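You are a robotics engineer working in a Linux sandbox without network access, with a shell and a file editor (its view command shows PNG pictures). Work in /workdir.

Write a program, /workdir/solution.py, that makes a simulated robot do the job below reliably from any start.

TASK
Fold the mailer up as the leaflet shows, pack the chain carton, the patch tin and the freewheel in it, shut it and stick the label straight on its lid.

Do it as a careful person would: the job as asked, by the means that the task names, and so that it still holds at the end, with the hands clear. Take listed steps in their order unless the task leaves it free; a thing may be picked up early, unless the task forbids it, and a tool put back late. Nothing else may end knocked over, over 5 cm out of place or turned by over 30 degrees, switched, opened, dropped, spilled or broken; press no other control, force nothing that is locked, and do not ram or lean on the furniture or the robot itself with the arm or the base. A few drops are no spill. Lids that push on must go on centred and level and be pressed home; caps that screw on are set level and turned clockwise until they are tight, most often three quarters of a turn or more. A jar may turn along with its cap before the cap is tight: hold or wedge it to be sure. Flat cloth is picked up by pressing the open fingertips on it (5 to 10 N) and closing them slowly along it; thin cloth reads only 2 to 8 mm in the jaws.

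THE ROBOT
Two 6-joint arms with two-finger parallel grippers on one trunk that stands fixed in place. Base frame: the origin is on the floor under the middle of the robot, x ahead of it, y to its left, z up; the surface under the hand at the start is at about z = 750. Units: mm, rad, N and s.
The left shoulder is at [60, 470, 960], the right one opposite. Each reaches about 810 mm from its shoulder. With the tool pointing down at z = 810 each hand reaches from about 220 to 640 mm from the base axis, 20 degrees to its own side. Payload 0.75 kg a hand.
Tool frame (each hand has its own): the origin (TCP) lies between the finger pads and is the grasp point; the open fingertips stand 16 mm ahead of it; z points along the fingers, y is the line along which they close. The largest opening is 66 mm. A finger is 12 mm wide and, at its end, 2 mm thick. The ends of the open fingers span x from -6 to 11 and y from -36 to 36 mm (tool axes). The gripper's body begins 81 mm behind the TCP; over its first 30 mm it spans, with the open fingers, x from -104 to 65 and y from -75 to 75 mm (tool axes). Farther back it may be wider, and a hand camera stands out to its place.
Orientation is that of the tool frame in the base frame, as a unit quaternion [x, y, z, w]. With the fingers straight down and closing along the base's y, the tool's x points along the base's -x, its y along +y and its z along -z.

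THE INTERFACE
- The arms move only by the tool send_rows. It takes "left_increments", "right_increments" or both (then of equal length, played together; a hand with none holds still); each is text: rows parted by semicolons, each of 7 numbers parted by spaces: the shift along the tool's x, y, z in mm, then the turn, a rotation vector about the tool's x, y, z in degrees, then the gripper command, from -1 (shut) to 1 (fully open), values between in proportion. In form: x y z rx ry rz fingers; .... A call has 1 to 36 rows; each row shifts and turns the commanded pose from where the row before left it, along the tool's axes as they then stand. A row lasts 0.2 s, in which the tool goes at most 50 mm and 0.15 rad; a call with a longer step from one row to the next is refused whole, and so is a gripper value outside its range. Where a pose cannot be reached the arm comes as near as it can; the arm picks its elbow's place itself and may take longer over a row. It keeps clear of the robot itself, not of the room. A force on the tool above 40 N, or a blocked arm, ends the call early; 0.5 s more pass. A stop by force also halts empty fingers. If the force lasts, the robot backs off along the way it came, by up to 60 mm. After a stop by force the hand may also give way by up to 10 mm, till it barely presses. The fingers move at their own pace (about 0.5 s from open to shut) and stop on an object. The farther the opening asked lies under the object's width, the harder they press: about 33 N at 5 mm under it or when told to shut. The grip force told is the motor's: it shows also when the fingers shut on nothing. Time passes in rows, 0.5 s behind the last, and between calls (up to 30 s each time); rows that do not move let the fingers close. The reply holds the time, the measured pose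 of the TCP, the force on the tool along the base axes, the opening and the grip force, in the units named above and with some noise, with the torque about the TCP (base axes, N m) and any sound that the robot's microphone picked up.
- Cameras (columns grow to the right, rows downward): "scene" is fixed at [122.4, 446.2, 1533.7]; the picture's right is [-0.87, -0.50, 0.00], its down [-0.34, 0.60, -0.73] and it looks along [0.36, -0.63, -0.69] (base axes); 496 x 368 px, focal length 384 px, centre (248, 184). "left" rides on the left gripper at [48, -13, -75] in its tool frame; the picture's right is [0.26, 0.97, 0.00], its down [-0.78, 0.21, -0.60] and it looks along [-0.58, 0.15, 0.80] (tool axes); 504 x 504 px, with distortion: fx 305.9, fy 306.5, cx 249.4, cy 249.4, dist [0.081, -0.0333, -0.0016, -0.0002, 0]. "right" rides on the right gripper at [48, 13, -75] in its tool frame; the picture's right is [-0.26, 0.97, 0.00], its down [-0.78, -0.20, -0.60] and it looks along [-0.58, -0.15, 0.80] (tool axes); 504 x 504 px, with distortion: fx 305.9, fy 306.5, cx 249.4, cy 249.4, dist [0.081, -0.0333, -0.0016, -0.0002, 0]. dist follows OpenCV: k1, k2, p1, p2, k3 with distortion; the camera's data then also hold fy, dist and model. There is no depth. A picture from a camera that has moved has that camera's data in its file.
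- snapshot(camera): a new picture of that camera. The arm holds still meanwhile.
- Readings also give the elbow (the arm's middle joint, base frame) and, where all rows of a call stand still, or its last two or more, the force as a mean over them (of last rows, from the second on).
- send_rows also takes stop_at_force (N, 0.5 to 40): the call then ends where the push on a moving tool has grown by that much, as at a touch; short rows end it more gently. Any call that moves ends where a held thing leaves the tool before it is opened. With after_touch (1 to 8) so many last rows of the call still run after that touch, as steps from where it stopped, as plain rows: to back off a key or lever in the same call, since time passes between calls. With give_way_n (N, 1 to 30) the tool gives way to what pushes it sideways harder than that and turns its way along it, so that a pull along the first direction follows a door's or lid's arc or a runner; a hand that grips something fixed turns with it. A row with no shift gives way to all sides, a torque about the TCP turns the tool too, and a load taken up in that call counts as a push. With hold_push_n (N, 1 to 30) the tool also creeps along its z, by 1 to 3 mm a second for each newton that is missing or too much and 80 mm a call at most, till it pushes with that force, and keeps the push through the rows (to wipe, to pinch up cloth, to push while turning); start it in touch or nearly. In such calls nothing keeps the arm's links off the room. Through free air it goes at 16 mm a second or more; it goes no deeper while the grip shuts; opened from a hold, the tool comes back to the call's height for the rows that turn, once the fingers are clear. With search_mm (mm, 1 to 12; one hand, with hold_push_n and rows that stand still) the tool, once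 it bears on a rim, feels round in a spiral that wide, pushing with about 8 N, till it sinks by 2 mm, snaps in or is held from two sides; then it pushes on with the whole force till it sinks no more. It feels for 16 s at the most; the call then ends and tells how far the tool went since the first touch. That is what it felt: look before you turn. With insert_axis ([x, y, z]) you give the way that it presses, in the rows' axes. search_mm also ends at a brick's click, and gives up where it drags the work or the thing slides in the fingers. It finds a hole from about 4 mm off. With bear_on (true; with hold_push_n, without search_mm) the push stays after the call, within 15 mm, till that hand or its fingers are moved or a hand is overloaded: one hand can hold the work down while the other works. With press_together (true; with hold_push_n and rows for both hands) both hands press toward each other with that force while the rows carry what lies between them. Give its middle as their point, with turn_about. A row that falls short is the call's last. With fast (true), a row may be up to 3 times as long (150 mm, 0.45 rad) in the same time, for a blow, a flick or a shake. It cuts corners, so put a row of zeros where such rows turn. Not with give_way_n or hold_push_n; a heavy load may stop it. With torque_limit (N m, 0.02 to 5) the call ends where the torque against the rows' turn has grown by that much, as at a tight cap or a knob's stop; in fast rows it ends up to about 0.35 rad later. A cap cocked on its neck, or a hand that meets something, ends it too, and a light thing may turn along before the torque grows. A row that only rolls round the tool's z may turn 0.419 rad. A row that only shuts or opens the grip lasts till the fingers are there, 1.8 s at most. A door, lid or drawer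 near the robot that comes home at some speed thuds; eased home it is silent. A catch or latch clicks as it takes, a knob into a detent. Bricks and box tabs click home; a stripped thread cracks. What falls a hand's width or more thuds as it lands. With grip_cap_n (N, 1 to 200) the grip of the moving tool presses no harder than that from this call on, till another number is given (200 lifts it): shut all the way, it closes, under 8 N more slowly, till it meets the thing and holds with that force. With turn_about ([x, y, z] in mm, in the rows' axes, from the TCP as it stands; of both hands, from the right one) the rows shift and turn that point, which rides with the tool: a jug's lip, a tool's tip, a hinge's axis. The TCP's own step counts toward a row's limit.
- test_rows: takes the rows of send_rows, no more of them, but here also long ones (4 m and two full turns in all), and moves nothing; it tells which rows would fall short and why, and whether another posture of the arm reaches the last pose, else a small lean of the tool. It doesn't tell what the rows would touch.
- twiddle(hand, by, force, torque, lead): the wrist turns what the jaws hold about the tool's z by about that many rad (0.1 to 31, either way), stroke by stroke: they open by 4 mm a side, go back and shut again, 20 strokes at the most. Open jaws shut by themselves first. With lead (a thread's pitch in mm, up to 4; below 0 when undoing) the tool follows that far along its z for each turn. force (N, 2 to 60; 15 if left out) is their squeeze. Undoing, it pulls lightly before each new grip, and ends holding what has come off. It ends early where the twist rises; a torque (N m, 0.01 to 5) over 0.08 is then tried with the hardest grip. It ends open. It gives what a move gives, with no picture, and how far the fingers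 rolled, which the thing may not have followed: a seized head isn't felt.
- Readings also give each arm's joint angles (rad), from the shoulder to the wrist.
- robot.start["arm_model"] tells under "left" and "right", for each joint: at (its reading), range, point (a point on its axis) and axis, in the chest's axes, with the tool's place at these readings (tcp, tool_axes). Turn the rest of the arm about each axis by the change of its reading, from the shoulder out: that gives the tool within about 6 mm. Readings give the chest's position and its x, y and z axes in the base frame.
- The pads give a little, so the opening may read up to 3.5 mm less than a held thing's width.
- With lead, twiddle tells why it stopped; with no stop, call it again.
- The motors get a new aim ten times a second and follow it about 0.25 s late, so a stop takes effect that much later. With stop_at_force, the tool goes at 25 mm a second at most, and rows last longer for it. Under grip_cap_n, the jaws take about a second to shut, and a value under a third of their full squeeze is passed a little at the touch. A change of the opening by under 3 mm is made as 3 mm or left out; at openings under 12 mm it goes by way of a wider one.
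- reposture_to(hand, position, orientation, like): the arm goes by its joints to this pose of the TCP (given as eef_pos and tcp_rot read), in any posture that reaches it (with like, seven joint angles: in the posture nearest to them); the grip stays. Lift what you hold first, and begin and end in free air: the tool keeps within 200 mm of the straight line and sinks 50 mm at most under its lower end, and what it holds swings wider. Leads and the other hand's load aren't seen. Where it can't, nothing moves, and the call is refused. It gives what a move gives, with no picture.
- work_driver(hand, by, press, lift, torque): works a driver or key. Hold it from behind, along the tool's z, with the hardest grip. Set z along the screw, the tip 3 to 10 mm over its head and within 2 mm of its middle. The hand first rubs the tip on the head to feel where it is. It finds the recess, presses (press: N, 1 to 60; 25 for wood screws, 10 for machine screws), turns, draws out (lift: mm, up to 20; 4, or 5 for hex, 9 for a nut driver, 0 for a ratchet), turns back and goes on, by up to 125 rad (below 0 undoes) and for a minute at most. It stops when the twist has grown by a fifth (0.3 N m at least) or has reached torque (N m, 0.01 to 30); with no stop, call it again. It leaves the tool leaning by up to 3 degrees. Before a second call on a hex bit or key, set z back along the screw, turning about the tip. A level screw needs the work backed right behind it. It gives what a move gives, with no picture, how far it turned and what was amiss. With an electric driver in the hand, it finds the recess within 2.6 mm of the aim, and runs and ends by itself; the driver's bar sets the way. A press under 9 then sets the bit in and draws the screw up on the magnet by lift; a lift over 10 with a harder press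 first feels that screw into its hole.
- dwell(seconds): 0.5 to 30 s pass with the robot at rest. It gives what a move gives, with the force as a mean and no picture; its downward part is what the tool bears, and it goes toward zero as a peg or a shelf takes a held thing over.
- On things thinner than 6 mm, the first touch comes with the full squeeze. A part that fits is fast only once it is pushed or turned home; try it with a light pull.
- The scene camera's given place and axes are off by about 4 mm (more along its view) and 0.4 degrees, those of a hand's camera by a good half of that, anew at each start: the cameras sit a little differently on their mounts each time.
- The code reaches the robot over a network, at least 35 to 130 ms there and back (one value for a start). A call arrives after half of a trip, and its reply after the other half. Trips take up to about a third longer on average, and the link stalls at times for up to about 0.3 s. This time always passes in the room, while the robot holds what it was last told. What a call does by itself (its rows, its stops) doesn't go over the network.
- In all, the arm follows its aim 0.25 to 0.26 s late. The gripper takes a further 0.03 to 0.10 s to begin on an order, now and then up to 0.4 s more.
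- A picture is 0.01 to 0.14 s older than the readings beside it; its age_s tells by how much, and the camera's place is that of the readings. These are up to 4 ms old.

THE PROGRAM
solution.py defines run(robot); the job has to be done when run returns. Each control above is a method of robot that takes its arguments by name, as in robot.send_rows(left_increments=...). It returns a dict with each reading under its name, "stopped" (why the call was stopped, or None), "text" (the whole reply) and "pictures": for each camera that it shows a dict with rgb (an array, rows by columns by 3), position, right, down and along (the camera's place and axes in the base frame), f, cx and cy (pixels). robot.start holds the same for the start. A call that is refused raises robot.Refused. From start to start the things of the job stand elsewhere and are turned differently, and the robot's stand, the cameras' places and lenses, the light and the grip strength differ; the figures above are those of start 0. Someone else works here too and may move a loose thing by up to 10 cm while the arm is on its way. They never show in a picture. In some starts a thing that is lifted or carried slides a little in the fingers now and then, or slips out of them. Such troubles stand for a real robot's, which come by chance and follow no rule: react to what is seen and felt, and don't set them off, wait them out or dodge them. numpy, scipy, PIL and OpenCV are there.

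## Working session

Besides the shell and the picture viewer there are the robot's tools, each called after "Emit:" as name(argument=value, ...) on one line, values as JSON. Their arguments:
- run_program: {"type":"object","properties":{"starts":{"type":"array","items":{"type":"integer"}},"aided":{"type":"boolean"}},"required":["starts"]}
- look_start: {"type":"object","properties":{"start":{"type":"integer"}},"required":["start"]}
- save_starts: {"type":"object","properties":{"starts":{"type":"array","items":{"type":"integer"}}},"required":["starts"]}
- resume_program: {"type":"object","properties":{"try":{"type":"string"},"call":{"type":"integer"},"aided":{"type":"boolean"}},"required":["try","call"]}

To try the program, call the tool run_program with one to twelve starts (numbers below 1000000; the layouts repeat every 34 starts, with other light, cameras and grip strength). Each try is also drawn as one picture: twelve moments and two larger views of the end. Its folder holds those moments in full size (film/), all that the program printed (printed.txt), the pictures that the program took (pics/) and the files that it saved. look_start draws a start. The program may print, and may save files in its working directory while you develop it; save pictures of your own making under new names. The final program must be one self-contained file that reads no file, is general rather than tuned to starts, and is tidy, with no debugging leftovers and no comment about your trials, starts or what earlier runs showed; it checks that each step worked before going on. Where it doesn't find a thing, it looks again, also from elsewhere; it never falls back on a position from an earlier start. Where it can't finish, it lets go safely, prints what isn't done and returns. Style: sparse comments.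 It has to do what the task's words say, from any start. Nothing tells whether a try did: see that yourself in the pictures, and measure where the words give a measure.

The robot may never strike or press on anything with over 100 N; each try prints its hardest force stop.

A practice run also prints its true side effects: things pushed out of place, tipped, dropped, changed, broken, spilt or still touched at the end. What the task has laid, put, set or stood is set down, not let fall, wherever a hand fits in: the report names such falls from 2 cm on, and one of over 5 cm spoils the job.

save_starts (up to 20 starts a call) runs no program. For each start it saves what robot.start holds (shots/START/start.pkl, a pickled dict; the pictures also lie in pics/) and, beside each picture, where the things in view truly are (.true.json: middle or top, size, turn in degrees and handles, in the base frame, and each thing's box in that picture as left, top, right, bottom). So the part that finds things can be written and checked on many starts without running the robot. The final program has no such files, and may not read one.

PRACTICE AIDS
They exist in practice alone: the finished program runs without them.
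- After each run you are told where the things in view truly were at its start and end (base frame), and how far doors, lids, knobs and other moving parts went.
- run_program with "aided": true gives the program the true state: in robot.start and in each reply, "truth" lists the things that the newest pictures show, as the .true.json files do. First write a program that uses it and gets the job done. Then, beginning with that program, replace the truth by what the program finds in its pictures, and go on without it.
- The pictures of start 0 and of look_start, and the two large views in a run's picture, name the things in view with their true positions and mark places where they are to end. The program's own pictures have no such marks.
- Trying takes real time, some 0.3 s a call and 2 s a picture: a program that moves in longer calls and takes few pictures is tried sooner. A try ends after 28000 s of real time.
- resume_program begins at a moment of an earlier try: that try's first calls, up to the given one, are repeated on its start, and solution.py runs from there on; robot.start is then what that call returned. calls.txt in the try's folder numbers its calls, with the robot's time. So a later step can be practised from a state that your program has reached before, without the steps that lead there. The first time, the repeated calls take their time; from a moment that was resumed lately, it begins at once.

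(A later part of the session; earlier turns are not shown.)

```bash
cd /workdir; cat src/f_fold.py src/g_lid.py
```

```text
HAND = {-1: 'left', 1: 'right'}
FRONT, BACK = -1, 1
PARK = .35, 0, 1.7, 0, 1.45, .35
FIRST_VIEWS = {
    'left': ((.79, .12, 1.96, .93, 1.02, .01), (.78, .78, .78, .32, 1.78, -.96), (1.14, .32, 1.78, -1.17, .69, -.86), (1.14, .51, 1.28, .17, 1.23, 1.03)),
    'right': ((.03, -.11, 2.16, .83, 1.47, .01), (1.17, .47, 1.31, -.73, 1.7, -.91), (1.18, .59, .99, 0, 1.37, 1.77), (.05, 0, 2.17, 1.24, .71, 1.88))}
CLOSE_VIEWS = ((.15, .33, 2.05, 1.28, .89, 2.06), (.81, .79, .95, .11, 1.36, 2.78), (1.43, .33, 1.72, -.66, .69, 2.82),
               (1.42, .43, 1.68, -.86, 1.61, -.43), (.55, .63, 1.69, 1.15, 1.1, -.43))
STAND_BY = .28, .24, 1.89, .67, 1.34, -1.15


class Folder(Bot):
    """Strokes on the mailer. Side s is 1 for the right and -1 for the left; u counts outwards on that side."""

    def __init__(self, robot):
        super().__init__(robot)
        self.box, self.folds = None, dict.fromkeys(PANELS, 0.0)

    def at(self, s, u, v, z):
        return self.box((s * u, v, z))

    def towards(self, s, u, v, z):
        return self.box.R @ vec(s * u, v, z)

    def tool(self, s, out, back, roll):
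        """Fingers down and closing along u, rolled about the vertical, the wrist leaning outwards and backwards."""
        return self.box.R @ expm(np.radians(vec(-back, s * out, 0))) @ rot(EZ, s * roll) @ frame(-EZ, -EX)

    def finger(self, s, u, v, z, R, opening, which=1):
        """The hand's pose that puts the tip of its outer (1) or inner (-1) finger at a point."""
        across = R[:, 1] * np.sign(R[:, 1] @ self.towards(s, which, 0, 0))
        return self.at(s, u, v, z) - across * opening / 2, R, opening

    def do(self, s, way, speed=5, rest=0, cap=None):
        self.move(speed, rest=rest, options=cap and {'grip_cap_n': cap}, **{HAND[s]: way})

    def reach(self, s, pose, height):
        self.hop(height, **{HAND[s]: pose})

    def stand_by(self, *sides, height=150):
        self.hop(height, **{HAND[s]: (*self.arms[HAND[s]].true(vec(*STAND_BY))[:2], 66) for s in sides})

    def leaning(self, s, p):
        """Fingers pointing away from the shoulder as far as it takes to reach a point on the table."""
        out = (p - self.arms[HAND[s]].points[0]) * [1, 1, 0]
        tilt = np.interp(np.linalg.norm(out), (540, 620, 700), (12, 28, 47))
        return frame(unit(out) * sind(tilt) - EZ * cosd(tilt), np.cross(EZ, out))

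    def from_shoulder(self, s, p):
        return np.linalg.norm(p[..., :2] - self.arms[HAND[s]].points[0, :2], axis=-1)

    def hold(self, s, u, v, height=25, lean=(41, 10, -139)):
        """Press the card to the table with the shut fingers."""
        p = self.at(s, u, v, 5)
        self.reach(s, (p + 12 * EZ, self.tool(s, *lean), 0), height)
        self.do(s, [(p,), (None, None, None, -17 * EZ)], 8)

    def pry(self, s, u, v, radius, lift, roll, lean):
        """Lift an edge off the table: the outer finger closes on it with a light, steady push and rises."""
        def pose(z, out=0):
            R = self.tool(s, 8.5 + lean * max(z, 0) / lift, 0, roll)
            return self.finger(s, u + out - radius + np.sqrt(radius ** 2 - z ** 2), v, z + level, R, 58)[:2]

        arm, inwards, level = self.arms[HAND[s]], self.towards(s, -1, 0, 0), 0
        self.do(s, [(*pose(8, 8), 58, 0 * EZ), pose(-1, 8), (None, None, None, -4 * EZ)], 6)
        level = max(arm.pose[0][2] - arm.aim[0][2] - 3, 0)
        self.do(s, [(*pose(-1), 0, 4 * inwards - 3 * EZ)], 3, rest=4, cap=4)
        self.note('closed')
        self.do(s, [(None, None, None, 4 * inwards)] + [pose(z) for z in (0, 1, 2, 3, 4, 5.5, 7, 9, *range(11, lift + 1, 3))], 5)
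        self.note('pried')

    def stand_up(self, s, u, v, radius, lift, roll, grip):
        """Stand a flat panel upright by its outer edge and pinch it."""
        def beside(z):
            return self.finger(s, u + 8, v, z, self.tool(s, 8.5, 0, roll), 58)

        self.reach(s, beside(12), 80)
        self.pry(s, u, v, radius, lift, roll, 0)
        for attempt in range(3):
            self.do(s, [(*beside(lift - 3), 0 * EZ)], 8)
            self.pry(s, u, v, radius, lift, roll, 9)
            self.do(s, [(*self.finger(s, u - .58 * radius, v, lift, self.tool(s, 16, 0, roll), 40)[:2], None, 0 * EZ), grip], 4, rest=4)
            self.note('stood')
            if self.arms[HAND[s]].width < 25:
                self.do(s, [(None, None, 9), (None,), (None, None, 0)], rest=4, cap=200)
                if self.arms[HAND[s]].width > 1.2:
                    return
            self.do(s, [(self.at(s, u - 25, v, 75), None, 58), beside(70)], 15)
        raise Failed('the card does not come up')

    def stand_ear(self, s, end, lean):
        self.stand_up(s, 142.5, end * 84, 52, 23, 165, self.on_ear(s, end, 0, 90, self.tool(s, 0, lean, 180)))

    def fold_back_ear(self, s):
        self.hold(-s, 0, 82, 100, (30, 13, -115))
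        self.stand_ear(s, BACK, 0)
        self.hold(-s, 47, 20, 25, (32, -1, -119))
        tips = (93, 32, 2), (80, 30, 5), (66, 22, 8), (57, 14, 8), (54, 8, 8)
        way = [self.finger(s, u, 84, z, self.tool(s, out, 0, 180), 36) for u, z, out in tips]
        self.do(s, way + [(None, None, None, -6 * EZ)], 7)
        self.wait(6)
        self.note('pressed')
        self.do(s, [(*way[3], 0 * EZ), way[2], way[1], self.finger(s, 110, 84, 45, self.tool(s, 0, 0, 180), 66)], 15)
        self.folds[HAND[s] + ' back ear'] = 102

    def on_ear(self, s, end, wall, ear, R, r=26, l=41):
        """The hand's place for a pinch r from the wall's crease and l from the ear's."""
        n = l * sind(ear)
        p = self.at(s, 90 + l * cosd(ear), end * (56.5 + r * cosd(wall) - n * sind(wall)), 1.3 + r * sind(wall) + n * cosd(wall))
        return p + 5 * R[:, 2], R

    def raise_front(self, s):
        """Swing the front wall up by its pinched ear; past halfway a downward push on the ear holds it."""
        way = []
        for wall in range(10, 91, 10):
            R = self.tool(s, 0, np.interp(wall, (0, 45, 60, 90), (-20, 25, 25, 0)), 180)
            up, inwards = np.interp(wall, (10, 25, 40, 60, 90), (2, 1, -2, -8, -10)), np.interp(wall, (10, 40, 60, 90), (1, 4, 3, 0))
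            way.append((*self.on_ear(s, FRONT, wall, 90, R), 0, self.towards(s, 0, inwards, up)))
        self.do(s, way, 5)
        self.folds['front'] = 80
        self.note('raise')

    def about_back(self, pose, angle):
        crease, Q = self.at(1, 0, 56.5, 1.3), rot(self.box.R[:, 0], angle)
        return crease + Q @ (pose[0] - crease), Q @ pose[1]

    def raise_back(self, s):
        """Turn the back wall up by an ear. The wrist has room for some 45 degrees at a time, so it takes a new grip."""
        wall, name = 0, HAND[s] + ' back ear'
        for ear, r in ((76, 39), (76, 37), (88, 33)):
            R = rot(self.towards(s, 0, s, 0), 90 - ear) @ self.tool(s, 0, 15 + wall, 180)
            p, R = grip = self.about_back((self.on_ear(s, BACK, 0, ear, R, r, 39)[0], R), wall)
            inwards = self.towards(s, -1, 0, 0) * 39 * sind(self.folds[name] - ear) / 2
            if not wall:
                self.reach(s, (p + inwards - 25 * R[:, 2], R, 44), 80)
            self.do(s, [(p + inwards, R, 44, 0 * EZ), (p, None, 0)], 8, rest=4)
            self.note('pinched')
            self.do(s, [(*self.about_back(grip, a), 0, -3 * EZ) for a in np.linspace(0, 47, 7)[1:]], 5, rest=1)
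            self.note('turned')
            if ear < 80:
                self.wait(8)
                self.do(s, [(*self.about_back(grip, 35), 0, 0 * EZ), (None, None, 44)], 8, rest=2)
                wall = self.folds['back'] = (wall + 34) / 2
                self.folds[name] = 84
                self.note('free')
        R = self.about_back(grip, np.interp(self.box.origin[0], (325, 350), (34, 47)))[1]
        self.do(s, [(self.about_back(grip, 91 - wall)[0], R, None, -16 * EZ)], 4, rest=2)
        self.note('stop')
        firm = (*self.arms[HAND[s]].aim, None, -18 * EZ)
        self.do(s, [(*self.about_back(self.arms[HAND[s]].pose, -5), None, -8 * EZ)], rest=2)
        self.folds['back'] = 86
        self.note('eased')
        return firm

    def unfold_front_ear(self, s):
        way = [(*self.on_ear(s, FRONT, 90, ear, self.tool(s, 0, 0, ear + 90)), 0, -9 * max(sind(ear), 0) * EZ)
               for ear in range(75, -46, -15)]
        self.do(s, way, 8)
        self.wait(2)
        self.do(s, [(None, None, 50)], rest=2)
        self.folds.update({'front': 48, HAND[s] + ' front ear': -5})

    def overfold_front(self, s, top, seconds):
        def tip(wall):
            if wall < 90:
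                return self.at(s, -9, -56.5 - 63 * cosd(wall) - np.interp(wall, (55, 90), (16, 3)), 63 * sind(wall) - 26)
            return self.at(s, -9, -56.5 - 43 * cosd(wall) - 3 * sind(wall), 1.3 + 43 * sind(wall) - 3 * cosd(wall))

        start = self.folds['front']
        self.reach(s, (tip(start) + self.towards(s, 0, -14, 0), self.tool(s, 31, 12, -89), 0), 100)
        self.do(s, [(tip(a), None, None, self.towards(s, 0, sind(a), cosd(a)) * a / 30) for a in np.linspace(start, top, 9)], 6)
        self.wait(seconds)
        self.note('over')
        self.do(s, [(tip(a), None, None, 0 * EZ) for a in np.linspace(top, 70, 6)[1:]], 10)
        self.folds['front'] = 88

    def fold_front_ear(self, s, top=163, seconds=10):
        name, wall = HAND[s] + ' front ear', self.folds['front']
        start = self.folds[name]
        poses = [self.on_ear(s, FRONT, w, ear, self.tool(s, 0, 0, ear - 90), 38, 38)
                 for w, ear in zip(np.r_[wall, [89] * 11], np.linspace(start, top, 12))]
        self.reach(s, (*poses[0], 36), 90)
        self.do(s, [(None, None, 0)], rest=3)
        self.do(s, poses[1:], 8)
        self.wait(seconds)
        self.note('ear over')
        self.do(s, poses[-2:6:-1] + [(None, None, 36)], 12, rest=1)
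        self.folds[name] = 92

    def lift_side(self, s, roll):
        """Raise a side by its edge. The arc is a little tight, so that the crease below the wall's top gives first."""
        arm = self.arms[HAND[s]]
        self.reach(s, self.finger(s, 232, 0, 12, self.tool(s, 8.5, 0, roll), 58), 80)
        self.pry(s, 224.3, 0, 100, 23, roll, 0)
        opening = arm.width
        p, R = arm.aim
        u0 = s * self.box.local(p)[0] + opening / 2 - 220.6
        arc = (15, 127.5, 11, 0), (22, 125, 14, 0), (31, 123, 17, 0), (45, 120, 18, 0), (60, 114, 18, -6), (75, 105, 12, -12), (97, 100, 4, -12)
        way = [self.finger(s, 93.3 + r * cosd(a) + u0 * cosd(a), 0, 1.3 + r * sind(a), self.tool(s, out, back, roll), opening)
               for a, r, out, back in arc]
        self.do(s, [(None, None, opening, 0 * EZ)], rest=2, cap=200)
        for pose in way:
            self.do(s, [pose], 5)
            self.note('side')
        self.wait(4)
        self.do(s, [way[-2], (self.at(s, 150, 0, 140), None, 66)], 12)
        self.folds.update({HAND[s] + ' outer': 46, HAND[s] + ' top': 15, HAND[s] + ' inner': 5})

    def inner_finger(self, s, tips):
        return [self.finger(s, u, -2, z, self.tool(s, out, -12, 180), w, -1) for u, z, out, w in tips]

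    def upright_side(self, s):
        way = self.inner_finger(s, [(u, z, 10, 56) for u, z in ((218, 50), (194, 70), (168, 93), (141, 106), (116, 104), (104, 90))])
        self.reach(s, way[0], 150)
        self.do(s, way[1:], 7)
        self.note('upright')

    def curl_side(self, s, angles):
        """Bend the wall's top over, pushing close to its crease, or the weaker crease beyond would give instead."""
        way = [(*self.inner_finger(s, [(93.3 - 17 * sind(a), 64.3 + 17 * cosd(a), 12, 56)])[0], self.towards(s, -cosd(a), 0, -sind(a)) * 7)
               for a in angles]
        self.do(s, way, 3)
        self.note('curl')

    def roll_side(self, s):
        self.clicks = 0
        way = self.inner_finger(s, [(71, 52, 10, 56), (63, 40, 6, 54), (62, 28, 3, 50), (66, 18, 0, 40)])
        self.do(s, [(*way[0], -4 * EZ), (*way[1], 0 * EZ)], 4)
        self.wait(6)
        self.note('curl')
        self.do(s, way[2:], 6)
        self.do(s, [(self.at(s, u, -4, z), None, w) for u, z, w in ((84, 17, 30), (85, 18, 22), (87, 19, 14))], 1.2, rest=2)
        self.note('squeezed')

    def click_tabs(self, s):
        """Pinch the rolled wall at its foot and slide down to start the tabs, then press them home from above."""
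        R = self.tool(s, 0, -12, 180)
        for attempt in range(3):
            for z in (14, 10):
                self.do(s, [(None, None, 24, 0 * EZ), (None,), (self.at(s, 88, -4, z), R), (None, None, 0)], rest=5)
                self.note('low')
            self.do(s, [(None, None, None, -36 * EZ)], rest=3)
            self.note('push')
            self.do(s, [(None, None, None, 0 * EZ), (None, None, 24), (None,), (self.at(s, 89, -4, 80),), (None, None, 0), (None,), (None,)], 12)
            self.do(s, [(self.at(s, 88, -4, 68),), (None, None, None, -32 * EZ)], 4, rest=2)
            self.note('push')
            self.do(s, [(None, None, None, 0 * EZ), (self.at(s, 89, -4, 80),), (None, None, 24), (None,)], 12)
            if self.clicks > 1:
                self.folds.update({HAND[s] + ' outer': 90, HAND[s] + ' top': 86, HAND[s] + ' inner': 94, HAND[s] + ' back ear': 90})
                return
        raise Failed('the tabs do not click')

    def hold_side(self, s, push=8, height=150):
        self.reach(s, (self.at(s, 90, -30, 80), self.tool(s, 0, -15, 180), 30), height)
        self.do(s, [(self.at(s, 90, -20, 38),), (None, None, 0), (None,), (None,), (None,), (None, None, None, -push * EZ)], 12)

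    def free_side(self, s):
        self.do(s, [(None, None, None, 0 * EZ), (None, None, 30), (None,), (self.at(s, 90, -32, 85),)], 12)

    def wait(self, seconds):
        self.update(self.robot.dwell(seconds=seconds))

    def note(self, tag):
        pass


class Closer(Folder):
    def on_panel(self, s, panel, u, v, n, folds):
        """A point n off a panel's inside, given on the flat blank, and the panel's axes."""
        t, R = panel_frames(self.box, {**self.folds, **folds})[panel]
        return t + R @ vec(s * u, v, CARD / 2 + n), R

    def side_grip(self, s, panel, u, v, flip, folds, n=0):
        p, R = self.on_panel(s, panel, u, v, n, folds)
        return p, R @ frame(-s * EX, s * flip * EZ)

    def on_flap(self, s, **folds):
        return self.side_grip(s, 'flap', 66, 264, -1, folds)

    def pinch(self, s, grip, opening):
        p, R = grip
        self.reach(s, (p - 90 * R[:, 2], R, opening), 150)
        self.do(s, [(p - 25 * R[:, 2],)], 20)
        self.do(s, [(p,), (None, None, 0)], 10, rest=4)
        self.note('pinch')

    def let_go(self, s, opening):
        p, R = self.arms[HAND[s]].aim
        self.do(s, [(None, None, opening, 0 * EZ), (None,), (None,), (p - 25 * R[:, 2],)], 10)
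        self.do(s, [(p - 90 * R[:, 2],)], 25)

    def stages(self, **folds):
        count = int(max(abs(a - self.folds[name]) for name, a in folds.items()) / 8) + 1
        stages = [{name: self.folds[name] + (a - self.folds[name]) * (i + 1) / count for name, a in folds.items()} for i in range(count)]
        self.folds.update(folds)
        return stages

    def guide_flap(self, s, **folds):
        self.do(s, [self.on_flap(s, **x) for x in self.stages(**folds)], 10, rest=1)
        self.note('guide')

    def bend_lid_back(self):
        def grip(**folds):
            return self.side_grip(-1, 'lid', 120, 190, 1, folds)

        self.pinch(-1, grip(), 40)
        self.do(-1, [grip(**x) for x in self.stages(lid=-62)], 10)
        self.wait(6)
        self.do(-1, [grip(**x) for x in self.stages(lid=-30)], 10)
        self.let_go(-1, 30)

    def behind_wing(self, s, angle, **folds):
        """The front finger's tip is on the outside of the wing."""
        u, n = 82 + 40 * cosd(angle) + 2 * sind(angle), 40 * sind(angle) - 2 * cosd(angle)
        R = self.side_grip(s, 'lid', 0, 0, 1, {'lid': -3})[1]
        return self.on_panel(s, 'lid', u, 187, n, folds)[0] - s * R[:, 1] * 31, R, 62

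    def turn_wing(self, s, top):
        p, R, opening = self.behind_wing(s, -28)
        self.reach(s, (p - 60 * R[:, 2], R, opening), 150)
        self.do(s, [(p,)] + [self.behind_wing(s, a) for a in np.linspace(-10, top, 10)], 8, rest=1)
        self.note('wing')

    def crease_wing(self, s):
        self.turn_wing(s, 125)
        self.do(s, [(*self.side_grip(s, 'lid', 45, 187, 1, {}, n), w) for n, w in ((7, 38), (6, 16))], 4, rest=3)
        self.note('wing')
        self.wait(12)
        self.do(s, [self.behind_wing(s, 125), self.behind_wing(s, 95)], 10)
        self.let_go(s, 62)
        self.folds[HAND[s] + ' wing'] = 90

    def enter_wings(self):
        self.turn_wing(1, 100)
        self.folds['right wing'] = 100
        stages = self.stages(lid=36, flap=80)
        self.move(5, rest=1, left=[self.on_flap(-1, **x) for x in stages], right=[self.behind_wing(1, 100, **x) for x in stages])
        self.note('wings in')
        self.let_go(1, 62)
        self.folds['right wing'] = 89

    def astride(self, **folds):
        """One fingertip on the lid and one on the flap, so that closing them bends the flap in."""
        a, b = (self.on_panel(1, panel, -12, v, -CARD / 2, folds)[0] for panel, v in (('lid', 195), ('flap', 266)))
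        return (a + b) / 2, frame(np.cross(self.box.R[:, 0], b - a), b - a), np.linalg.norm(b - a)

    def on_lid(self, **folds):
        R = self.tool(1, 0, -8, 90)
        return self.on_panel(1, 'lid', -12, 195, -CARD / 2, folds)[0] + R[:, 1] * 30, R, 60

    def tuck(self):
        self.guide_flap(-1, lid=50, flap=98)
        p, R, opening = self.astride(flap=92)
        self.reach(1, (p - 50 * R[:, 2], R, 66), 200)
        self.do(1, [(p,), (None, None, opening)], 8, rest=2)
        self.note('astride')
        self.let_go(-1, 9)
        self.note('free')
        self.reach(-1, (self.at(-1, 130, 90, 50), self.tool(-1, 36, 16, 94), 0), 100)
        self.do(-1, [(self.at(-1, 12, 90, 47),)], 20)
        self.do(-1, [(self.at(-1, 12, 64, 47), None, None, self.towards(1, 0, -3, 0))], 5, rest=1)
        self.note('free')
        self.do(1, [(*self.astride(**x), self.towards(1, 0, 3, 0)) for x in self.stages(lid=51, flap=120)], 3, rest=3)
        self.note('tuck')
        self.do(1, [self.astride(**x) for x in self.stages(lid=68)], 4, rest=1)
        self.note('tuck')
        self.folds['lid'] = 78
        self.do(1, [(*self.on_lid(), -3 * EZ)], 4, rest=1)
        self.note('tuck')
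        self.do(1, [self.on_lid(**x) for x in self.stages(lid=90, flap=90)] + [(None, None, None, -12 * EZ)], 5, rest=2)
        self.note('shut')
        self.do(-1, [(self.at(-1, 30, 90, 60), None, None, 0 * EZ)], 12)
        self.wait(5)
        self.do(1, [(None, None, None, 0 * EZ), self.on_lid(lid=50)], 10)
```

```bash
cd /workdir; cat src/h_pack.py src/i_label.py src/j_job.py dev/dbg.py dev/mk.py
```

```text
# size; place in the mailer as u, v, z and turn; the grip's offset, height, width and lean
Item = namedtuple('Item', 'size spot grip')
ITEMS = {
    'patch tin': Item((70, 40, 17), (-28, 4, 0, 90), (0, 2, 40, 12)),
    'freewheel': Item((68, 68, 17), (38, 4, 0, 90), (21, 4, 9, 17)),
    'chain carton': Item((100, 52, 18), (0, -2, 17, 0), (0, 4, 52, 18))}
ITEM_VIEWS = (.58, .18, 1.7, .63, .52, 2.74), (.78, .49, 1.06, .15, 1.89, .42), (.24, .12, 1.47, .46, 1.97, .35)
EASY_REACH = 545
BLANK_POINTS = np.vstack([MARKS, np.argwhere(PANEL_MAP[::20, ::20].T >= 0) * 20 - 310])


def footprint(name, place):
    half = np.array(ITEMS[name].size[:2]) / 2
    points = grid(*(np.linspace(-h, h, 9) for h in half)).reshape(-1, 2)
    if name == 'freewheel':
        points *= np.minimum(1, half[0] / (np.linalg.norm(points, axis=1, keepdims=True) + 1e-9))
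    return place.flat(points, 0)


def clearance(name, place, obstacles):
    """How far a thing is from the nearest of some (points, margin)."""
    half, round_off = np.array(ITEMS[name].size[:2]) / 2, 34 * (name == 'freewheel')
    return min(np.linalg.norm(np.maximum(np.abs(place.local(points)[:, :2]) - half + round_off, 0), axis=1).min() - round_off - margin
               for points, margin in obstacles)


class Packer(Closer):
    def __init__(self, robot):
        super().__init__(robot)
        self.items, self.packed, self.left_edge = {}, [], None

    def survey(self):
        """Find the things that still lie on the table."""
        self.stand_by(-1, height=190)
        views, wanted = [], [name for name in ITEMS if name not in self.packed]
        for q in ITEM_VIEWS + FIRST_VIEWS['left']:
            self.swing(left=[q])
            views.append(self.look('left'))
            if len(views) >= len(ITEM_VIEWS):
                found = {name: max((find_pattern(v, name, ITEMS[name].size[2], Place(440, 130, 0), 300) for v in views), key=lambda f: f[0])
                         for name in wanted}
                self.items = {name: place for name, (score, place) in found.items() if score > .7}
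                if len(self.items) == len(wanted):
                    break
        return views

    def neighbours(self, name):
        return [(footprint(other, place), 22) for other, place in self.items.items() if other != name]

    def free_place(self, name, obstacles, on_the_way=None):
        """A place in easy reach and off the obstacles. With obstacles on the way, it is one that the thing can slide to."""
        now, best = self.items[name], (-np.inf, None)
        for x, y in grid(np.arange(300, 610, 8), np.arange(60, 380, 8)).reshape(-1, 2):
            out = vec(x, y) - self.arms['left'].points[0, :2]
            radial = np.arctan2(out[1], out[0])
            for yaw in now.xyt[2:] if on_the_way else (0, np.pi / 2, radial):
                place = Place(x, y, yaw)
                points = footprint(name, place)
                reach = EASY_REACH + 45 * (1 if name == 'freewheel' else max(np.cos(2 * (yaw - radial)), 0))
                if np.linalg.norm(out) > reach or points[:, 0].min() < 275 or points[:, 1].max() > min(self.left_edge - 9, 320):
                    continue
                score = np.clip(clearance(name, place, obstacles), -8 if on_the_way else -99, 3) + points[:, 1].min() / 40 + x / 200
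                score -= np.linalg.norm(place.origin - now.origin) / (25 if on_the_way else 400)
                if on_the_way and score > best[0]:
                    score += 3 * min(0, *(clearance(name, Place(*xyt), on_the_way) for xyt in np.linspace(now.xyt, place.xyt, 6)[1:]))
                best = max(best, (score, place), key=lambda b: b[0])
        return best[1]

    def slide(self, name, goal):
        """Draw a thing nearer with the shut fingers on its top."""
        now = self.items[name]
        grip = unit(goal.origin - now.origin) * (17 if name == 'freewheel' else 8) + ITEMS[name].size[2] * EZ
        a, b = now.origin + grip, goal.origin + grip
        self.reach(-1, (a + 25 * EZ, self.leaning(-1, a), 0), 70)
        self.do(-1, [(a,), (None, None, None, -7 * EZ)], 8)
        self.do(-1, [(p, self.leaning(-1, p)) for p in np.linspace(a, b, 5)[1:]], 10, rest=1)
        self.note('slid')
        self.do(-1, [(None, None, None, 0 * EZ), (b + 40 * EZ,)], 15)
        self.items[name] = goal

    def item_grip(self, name, place, flip, z=0):
        offset, height, _, lean = ITEMS[name].grip
        return place((0, offset, z + height)), place.R @ rot(EY, -lean) @ frame(-EZ, flip * EY)

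    def choose_grip(self, name, goal, z):
        """The turns of the thing's and the goal's frames, and the hand's way round, that take the least joint motion."""
        arm, options = self.arms['left'], []
        turns = np.radians(np.arange(0, 360, 30 if name == 'freewheel' else 180))
        for flip in (1, -1):
            ends = []
            for place, level, tried in ((self.items[name], 0, turns), (goal, z, turns[:1] if z else turns)):
                ends.append([])
                for turn in tried:
                    p, R = self.item_grip(name, Place(*(place.xyt + [0, 0, turn])), flip, level)
                    q = [arm.posture(p + h * EZ, R) for h in (0, 100)]
                    body = p + HAND_CORNERS @ R.T
                    if q[0] is not None and q[1] is not None and (body[body[:, 2] < SLAB[1], 0] > SLAB[0]).all():
                        ends[-1].append((turn, q[0]))
            options += [(np.abs(q0 - q1).sum() + 3 * abs(q0[3]) + abs(q1[3]), a, b, flip) for a, q0 in ends[0] for b, q1 in ends[1]]
        return min(options)[1:] if options else None

    def take(self, name, turn, flip):
        """Pick a thing up after a close look; False if it is not where it was seen or does not come along."""
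        arm, top, width = self.arms['left'], ITEMS[name].size[2], ITEMS[name].grip[2]
        place = Place(*(self.items[name].xyt + [0, 0, turn]))
        p, R = self.item_grip(name, place, flip)
        self.reach(-1, (p - 70 * R[:, 2], R, 66), 110)
        score, seen = find_pattern(self.look('left'), name, top, place, 30)
        if score < .7:
            return False
        change = (seen.xyt[2] - place.xyt[2] + np.pi / 2) % np.pi - np.pi / 2
        if abs(change) > .3:
            return False
        p, R = self.item_grip(name, Place(*seen.xyt[:2], place.xyt[2] + change), flip)
        self.go(15, left=[(p + 30 * EZ, R, min(width + 20, 66))])
        self.do(-1, [(p + 6 * EZ,), (p,), (None, None, None, -3 * EZ), (None, None, 0, 0 * EZ)], 8, rest=5)
        self.note('gripped')
        if abs(arm.width - width) > 5:
            self.do(-1, [(None, None, 66), (None,), (None,), (p + 40 * EZ,)], 10)
            return False
        self.do(-1, [(p + 15 * EZ,)], 8, rest=2)
        return self.holds(name)

    def holds(self, name):
        return self.arms['left'].width > ITEMS[name].grip[2] - 6

    def put(self, name, p, rise):
        held = self.holds(name)
        if held:
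            self.do(-1, [(p + 8 * EZ,), (p,), (None, None, None, -3 * EZ)], 8, rest=1)
            self.note('down')
            held = self.holds(name)
            self.do(-1, [(None, None, ITEMS[name].grip[2] + 8, 0 * EZ), (None,), (None,), (p + rise * EZ,)], 15)
        return held

    def park(self, name, goal):
        grip = self.choose_grip(name, goal, 0)
        if not grip or not self.take(name, grip[0], grip[2]):
            return False
        p, R = self.item_grip(name, Place(*(goal.xyt + [0, 0, grip[1]])), grip[2])
        self.reach(-1, (p + 32 * EZ, R, 0), 32)
        return self.put(name, p, 40)

    def clear_table(self, spot):
        """Take the things out of the room that the folding needs."""
        flat = [(self.box.flat(BLANK_POINTS, 0), 6)]
        needed = flat + [(spot.flat(BLANK_POINTS, 0), 12), (spot.flat(vec((-150, 84), (-150, -84), (-232, 0)), 0), 24)]
        for attempt in range(10):
            missing = [name for name in ITEMS if name not in self.items]
            if missing:
                raise Failed('the %s is not to be seen' % missing[0])
            in_the_way = [name for name, place in self.items.items() if clearance(name, place, needed) < -4]
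            if not in_the_way:
                return
            name = min(in_the_way, key=lambda n: self.from_shoulder(-1, self.items[n].origin))
            goal = self.free_place(name, needed + self.neighbours(name))
            if clearance(name, goal, needed + self.neighbours(name)) < -3:
                name = min((n for n in ITEMS if n != name), key=lambda n: footprint(n, self.items[n])[:, 1].min() + 999 * (n in in_the_way))
                goal = self.free_place(name, needed + self.neighbours(name))
            others = self.neighbours(name)
            if not self.choose_grip(name, goal, 0):
                self.slide(name, self.free_place(name, needed + others, flat + others))
            elif self.park(name, goal) and in_the_way != [name]:
                self.items[name] = goal
                continue
            self.survey()
        raise Failed('the table is not cleared')

    def pack(self, name):
        u, v, z, turn = ITEMS[name].spot
        goal = Place(*self.box((u, v, 0))[:2], self.box.xyt[2] + np.radians(turn))
        grip = self.choose_grip(name, goal, z + CARD)
        if not grip:
            others = self.neighbours(name) + [(self.box.flat(grid(*[np.linspace(-1, 1, 12)] * 2).reshape(-1, 2) * [94, 58], 0), 40)]
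            self.slide(name, self.free_place(name, others, others))
            return False
        if not self.take(name, grip[0], grip[2]):
            return False
        p, R = self.item_grip(name, goal, grip[2], z + CARD)
        beside = self.at(-1, 235, -20, 35)
        self.reach(-1, (beside, R, 0), 35)
        self.go(20, left=[(self.at(-1, 190, -15, 85),), (p + (82 - z) * EZ,)])
        self.note('over')
        done = self.put(name, p, 82 - z)
        self.do(-1, [(self.at(-1, 190, -30, 100),)], 25)
        return done


LABEL = 85, 60


class Labeller(Packer):
    def label_grip(self, place, pitch, slant, x=0, z=0):
        """A pinch on the label's near end, bent up by pitch; the place's x axis runs along the label from its middle."""
        R = place.R @ rot(EY, pitch) @ rot(EZ, slant) @ frame(EX, EZ)
        return place((x - 31, 0, z)), R


class Job(Labeller):
    def gauge(self, views, guess, reach, turn):
        """Measure the flat blank from several postures, and with it how the arms' readings are off."""
        shots, place = [], None
        for h, postures in views.items():
            for q in postures:
                self.swing(**{h: [q]})
                found = measure_blank(self.look(h), *((place, 75, 14) if place else (guess, reach, turn)))
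                if found:
                    shots.append(found[0])
                    place = place or found[1]
            self.swing(**{h: [PARK]})
        if min(sum(view.arm is arm for view, _, _ in shots) for arm in self.arms.values()) < 2:
            raise Failed('the flat mailer is not to be seen')
        self.box, self.misfit = calibrate(shots, place)
        for arm in self.arms.values():
            arm.settle()

    def find_blank(self, guess):
        for q in FIRST_VIEWS['right'][1::-1] + FIRST_VIEWS['right'][2:]:
            self.swing(right=[q])
            found = measure_blank(self.look('right'), guess, 120, 30)
            if found:
                self.box = locate(found[0])
                return
        raise Failed('the flat mailer is not to be seen')

    def draw_blank(self, spot):
        """Slide the flat blank to the spot with a fingertip of each hand."""
        for attempt in range(5):
            miss = spot.xyt - self.box.xyt
            if -4 < miss[0] < 7 and abs(miss[1]) < 9 and abs(miss[2]) < np.radians(2.5):
                return
            miss[:2] += 4 * unit(miss[:2])
            places = [Place(*(self.box.xyt + miss * f)) for f in np.linspace(0, 1, 6)]
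            left = min(vec((-120, 85, 4), (-190, 0, 4), (-120, -85, 4)),
                       key=lambda p: self.from_shoulder(-1, self.box(p)) + 3 * max(290 - self.box(p)[0], 0) - p[1] / 2)
            ways = {HAND[s]: [(at(p), self.leaning(s, at(p))) for at in places] for s, p in ((-1, left), (1, vec(115, 85, 4)))}
            self.swing(left=[PARK], right=[PARK])
            self.hop(110, **{h: (way[0][0] + 20 * EZ, way[0][1], 0) for h, way in ways.items()})
            self.move(10, **{h: [way[0], (None, None, None, -7 * EZ)] for h, way in ways.items()})
            self.move(10, 3, 1, **{h: way[1:] for h, way in ways.items()})
            self.go(25, **{h: [(None, None, None, 0 * EZ), (way[-1][0] + 90 * EZ, None, 66)] for h, way in ways.items()})
            self.swing(left=[PARK], right=[PARK])
            self.find_blank(spot)
            self.note('drawn')
        raise Failed('the flat mailer does not slide into place')

    def prepare(self):
        self.swing(left=[PARK], right=[PARK])
        self.gauge(dict(reversed(FIRST_VIEWS.items())), Place(340, -150, -np.pi / 2), 160, 50)
        back, self.left_edge = table_room(self.survey())
        self.spot = Place(min(back - 298, 365), -25, -np.pi / 2)
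        self.note('room %d %d' % (back, self.left_edge))
        self.clear_table(self.spot)
        self.swing(left=[PARK])
        self.draw_blank(self.spot)
        self.swing(right=[PARK])
        self.gauge({h: CLOSE_VIEWS + (STAND_BY,) for h in HANDS}, self.box, 60, 12)
        self.note('gauged')

    def fold_ends(self):
        for s in (1, -1):
            self.fold_back_ear(s)
            self.sense(1, -1, height=100)
        self.hold(1, 20, -76, 100, (35, 12, -112))
        self.stand_ear(-1, FRONT, -20)
        self.hold(1, 30, -25, 25, (35, 10, -125))
        self.raise_front(-1)
        self.unfold_front_ear(-1)
        self.stand_by(-1, height=120)
        self.hold(1, 32, 24, 25, (25, 8, -112))
        self.sense(-1)
        self.overfold_front(-1, 156, 15)
        self.sense(-1, height=120)
        self.hold(1, 66, 23, 25, (31, 7, -82))
        self.fold_front_ear(-1)
        self.sense(1, -1, height=120)
        self.hold(-1, 66, 23, 120, (31, 7, -82))
        self.fold_front_ear(1)
        self.sense(1, height=120)

    def fold_sides(self):
        self.lift_side(1, 180)
        self.sense(1, -1)
        self.hold(1, 45, 4, 150, (15, -15, 177))
        firm = self.raise_back(-1)
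        self.do(1, [(None, None, None, 0 * EZ), (self.at(1, 52, -4, 50),), (self.at(1, 100, -20, 135),)], 15)
        self.sense(1)
        self.upright_side(1)
        self.do(-1, [firm], rest=2)
        self.curl_side(1, (-12, 15, 35, 55))
        self.do(-1, [(*self.about_back(firm, -2), None, -12 * EZ)], rest=1)
        self.curl_side(1, (75, 95))
        self.roll_side(1)
        self.click_tabs(1)
        self.folds['back'] = 90
        self.hold_side(1, 8, 80)
        self.do(-1, [(None, None, None, 0 * EZ), (None, None, 30)], rest=3)
        p, R = self.arms['left'].aim
        self.do(-1, [(p - 50 * R[:, 2],), (self.at(-1, 130, -25, 100),)], 15)
        self.sense(-1)
        self.lift_side(-1, 180)
        self.upright_side(-1)
        self.curl_side(-1, (-12, 15, 35, 55, 75, 95))
        self.roll_side(-1)
        self.click_tabs(-1)
        self.sense(-1)
        self.bend_lid_back()
        self.free_side(1)
        self.sense(1, -1)

    def pack_all(self):
        self.survey()
        for name in ITEMS:
            for attempt in range(5):
                if name in self.items and self.pack(name):
                    break
                self.survey()
            else:
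                raise Failed('the %s is not packed' % name)
            self.packed.append(name)
            del self.items[name]
            self.sense(1, -1)

    def shut(self):
        self.pinch(1, self.on_flap(1), 40)
        self.guide_flap(1, lid=8, flap=50)
        self.sense(-1)
        self.crease_wing(-1)
        self.sense(-1)
        self.pinch(-1, self.on_flap(-1), 24)
        self.let_go(1, 24)
        self.sense(1)
        self.enter_wings()
        self.tuck()
        self.sense(1, -1)


import pickle, base64, copy, re
CHECK=False
np.set_printoptions(suppress=True, precision=1, linewidth=220)
RESUME=None
import builtins
NOTES=[]
def print(*a,**k):
    t=' '.join(map(str,a)); NOTES.append(t)
    if DRY or t.startswith(('FAILED','END','!!')): builtins.print(t[:300])
DRY=False; QUIET=(); PEEK=()
def pk(v): return ('P',v.xyt) if isinstance(v,Place) else {k:pk(x) for k,x in v.items()} if isinstance(v,dict) else v
def unpk(v): return Place(*v[1]) if isinstance(v,tuple) and len(v)==2 and isinstance(v[0],str) and v[0]=='P' else {k:unpk(x) for k,x in v.items()} if isinstance(v,dict) else v
class Log:
    def __init__(s, robot):
        s.r=robot; s.start=robot.start; s.Refused=robot.Refused; s.T={}; s.n=0; s.states={}; s.b=None; s.V={}; s.log=[]
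        if RESUME: s.n=RESUME['n']; s.start=RESUME['start']; s.T=RESUME['T']
        s.see(robot.start); s.log.append((s.n,'start',{},robot.start))
    def see(s,r):
        for t in r.get('truth',[]): s.T[t['name']]=t
        s.fresh={t['name'] for t in r.get('truth',[])}
    def __getattr__(s, n):
        def f(**k):
            if n=='send_rows' and CHECK:
                t=s.r.test_rows(**{a:v for a,v in k.items() if a.endswith('increments')})['text']; s.n+=1
                if 'every row' not in t: print('!!',s.n+1,re.sub(r'(row \d+), [\d, ]*',r'\1.. ',t)[:170])
            r=getattr(s.r,n)(**k); s.n+=1; s.log.append((s.n,n,k,r if n=='snapshot' else {a:v for a,v in r.items() if a!='pictures'})); s.see(r); s.keep(); return r
        return f
    def keep(s):
        if s.b: s.states[s.n]=copy.deepcopy(dict(arms={h:vars(a) for h,a in s.b.arms.items()},V=s.V,T=s.T,mem={k:pk(v) for k,v in vars(s.b).items() if k not in ('robot','reply','arms','views')}))
    def save(s):
        st=dict(s.start); st['pictures']={c:{k:v for k,v in p.items() if k!='rgb'} for c,p in st['pictures'].items()}
        open('notes.txt','w').write('\n'.join(NOTES)+'\n')
        pickle.dump(s.log,open('log.pkl','wb')); pickle.dump((st,s.states),open('states.pkl','wb'))
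    def place(s):
        m=s.T['mailer']; return Place(m['centre'][0],m['centre'][1],np.radians(m['yaw']))
    def angles(s):
        ab=lambda n:''.join(w[0] for w in n.split()[1:]).upper()
        m=s.T['mailer']
        return '[%d %d %d y%d t%d] '%(*m['centre'],m['yaw'],m['tilt'])+' '.join('%s%d'%(ab(n),round(t['now'])) for n,t in sorted(s.T.items()) if 'now' in t and abs(t['now'])>1.5 and n in s.fresh)
def side(b,s='right'):
    T=b.robot.T; a=[T['mailer %s %s'%(s,x)]['now'] for x in ('outer wall','wall top','inner wall')]; c=np.cumsum(a)
    print('   tab u%.1f z%.1f'%(93.3+cosd(c)@[63,6.8,64.3],1.3+sind(c)@[63,6.8,64.3]))
def say(b,place,tag='',hands=HANDS):
    o='%d %s'%(b.robot.n,tag)
    for h in hands:
        a=b.arms[h]; o+=' %s %s e%s F%s w%.0f'%(h[0],place.local(a.pose[0]),(a.pose[0]-a.aim[0])@place.R,np.round(a.force@place.R).astype(int),a.width)
    print(o,b.robot.angles() if 'mailer' in b.robot.T else '',' '.join(l[:70] for l in b.reply['text'].split('\n') if not l.startswith(('left','right','chest','clock'))))
def guarded(f):
    def run(robot):
        raw=robot.start; robot=Log(robot); b=robot.b=Dev(robot)
        if RESUME:
            for h,a in b.arms.items(): vars(a).update({k:v for k,v in RESUME['arms'][h].items() if k!='eye'})
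            robot.V=RESUME['V']; vars(b).update(unpk(RESUME.get('mem',{})))
            if 'left_eef_pos' in raw: b.update(raw)
        try: f(b,robot,robot.V)
        except Failed as e:
            import traceback; print('FAILED',robot.n,e,[f.name for f in traceback.extract_tb(e.__traceback__)][2:5])
        finally: print('END',robot.n,b.reply['clock'],robot.angles() if 'mailer' in robot.T else ''); robot.save()
    return run
NAMES={n:('mailer '+{'front':'front wall','back':'back wall','lid':'lid','flap':'tuck flap'}.get(n,n.replace('outer','outer wall').replace('inner','inner wall').replace('top','wall top').replace('wing','lid wing'))) for n in PANELS if n!='base'}
AB={n:''.join(w[0] for w in n.split()).upper() if ' ' in n else {'front':'F','back':'B','lid':'LID','flap':'FLAP'}.get(n) for n in PANELS}
AB.update({h+' '+e+' ear':h[0].upper()+e[0].upper() for h in HANDS for e in ('front','back')})
class Dev(Job):
    last='left'
    def note(s,tag,hands=None):
        s.robot.keep()
        if not DRY and (tag not in QUIET):
            if tag in PEEK: s.look(s.last)
            say(s,s.box,tag,[h for h in HANDS if h==s.last] if hands is None else hands)
            if tag in ('squeezed','low','push') and 'mailer' in s.robot.T: side(s,s.last)
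    def do(s,side,*a,**k):
        s.last=HAND[side]; Folder.do(s,side,*a,**k)
    def roll_side(s,x):
        if DRY: s.folds.update({HAND[x]+' '+n:0 for n in ('outer','top','inner')})
        Job.roll_side(s,x)
        if DRY: s.clicks=2
    def gauge(s,*a):
        Job.gauge(s,*a)
        if 'mailer' in s.robot.T:
            s.robot.V['d']=s.box.xyt-s.robot.place().xyt; print('cal',s.robot.V['d']*[1,1,57.3],np.abs(s.misfit).max(1))
    def survey(s):
        v=Job.survey(s); print(s.robot.n,'survey',{n[:5]:(*p.xyt[:2].astype(int).tolist(),int(p.xyt[2]*57.3)) for n,p in s.items.items()}); return v
    def sense(s,*sides,height=150):
        s.stand_by(*sides,height=height)
        if DRY: return
        for x in sides: s.look(HAND[x])
        s.robot.V.setdefault('senses',[]).append((s.robot.n,len(sides),s.box.xyt,dict(s.folds)))
        s.look('scene'); s.box=here(s)
        for n,t in NAMES.items():
            if t in s.robot.fresh: s.folds[n]=s.robot.T[t]['now']
        s.note('== t%d'%s.reply['clock'],[])
def here(b):
    t=b.robot.place().xyt; return Place(*(t+b.robot.V.get('d',0)))
def item(b,n):
    t=b.robot.T[n]; return Place(*t['centre'][:2],np.radians(t['yaw']))
def inbox(b):
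    for n in ITEMS:
        t=b.robot.T[n]; print('  ',n,b.box.local(vec(*t['centre'])),t['yaw']+90,t['tilt'],n in b.robot.fresh)
TRAY={'front':90,'back':90,**{h+' '+n:a for h in HANDS for n,a in (('outer',90),('top',86),('inner',94),('front ear',90),('back ear',90))}}
import sys,glob,pickle,base64,py_compile,zlib
# mk.py exp.py [run call]
s=''.join(open(f).read() for f in sorted(glob.glob('/workdir/src/*.py')))+open('/workdir/dev/dbg.py').read()
if len(sys.argv)>2:
    run=glob.glob('/workdir/runs/%03d_*'%int(sys.argv[2]))[0]; n=int(sys.argv[3])
    st,states=pickle.load(open(run+'/states.pkl','rb'))
    R=dict(states[n],n=n,start=st)
    s=s.replace('RESUME=None','import zlib\nRESUME=pickle.loads(zlib.decompress(base64.b64decode(%r)))'%base64.b64encode(zlib.compress(pickle.dumps(R))))
    print(run.split('/')[-1],n)
s+=open(sys.argv[1]).read()
open('/workdir/solution.py','w').write(s); py_compile.compile('/workdir/solution.py',doraise=True)
```

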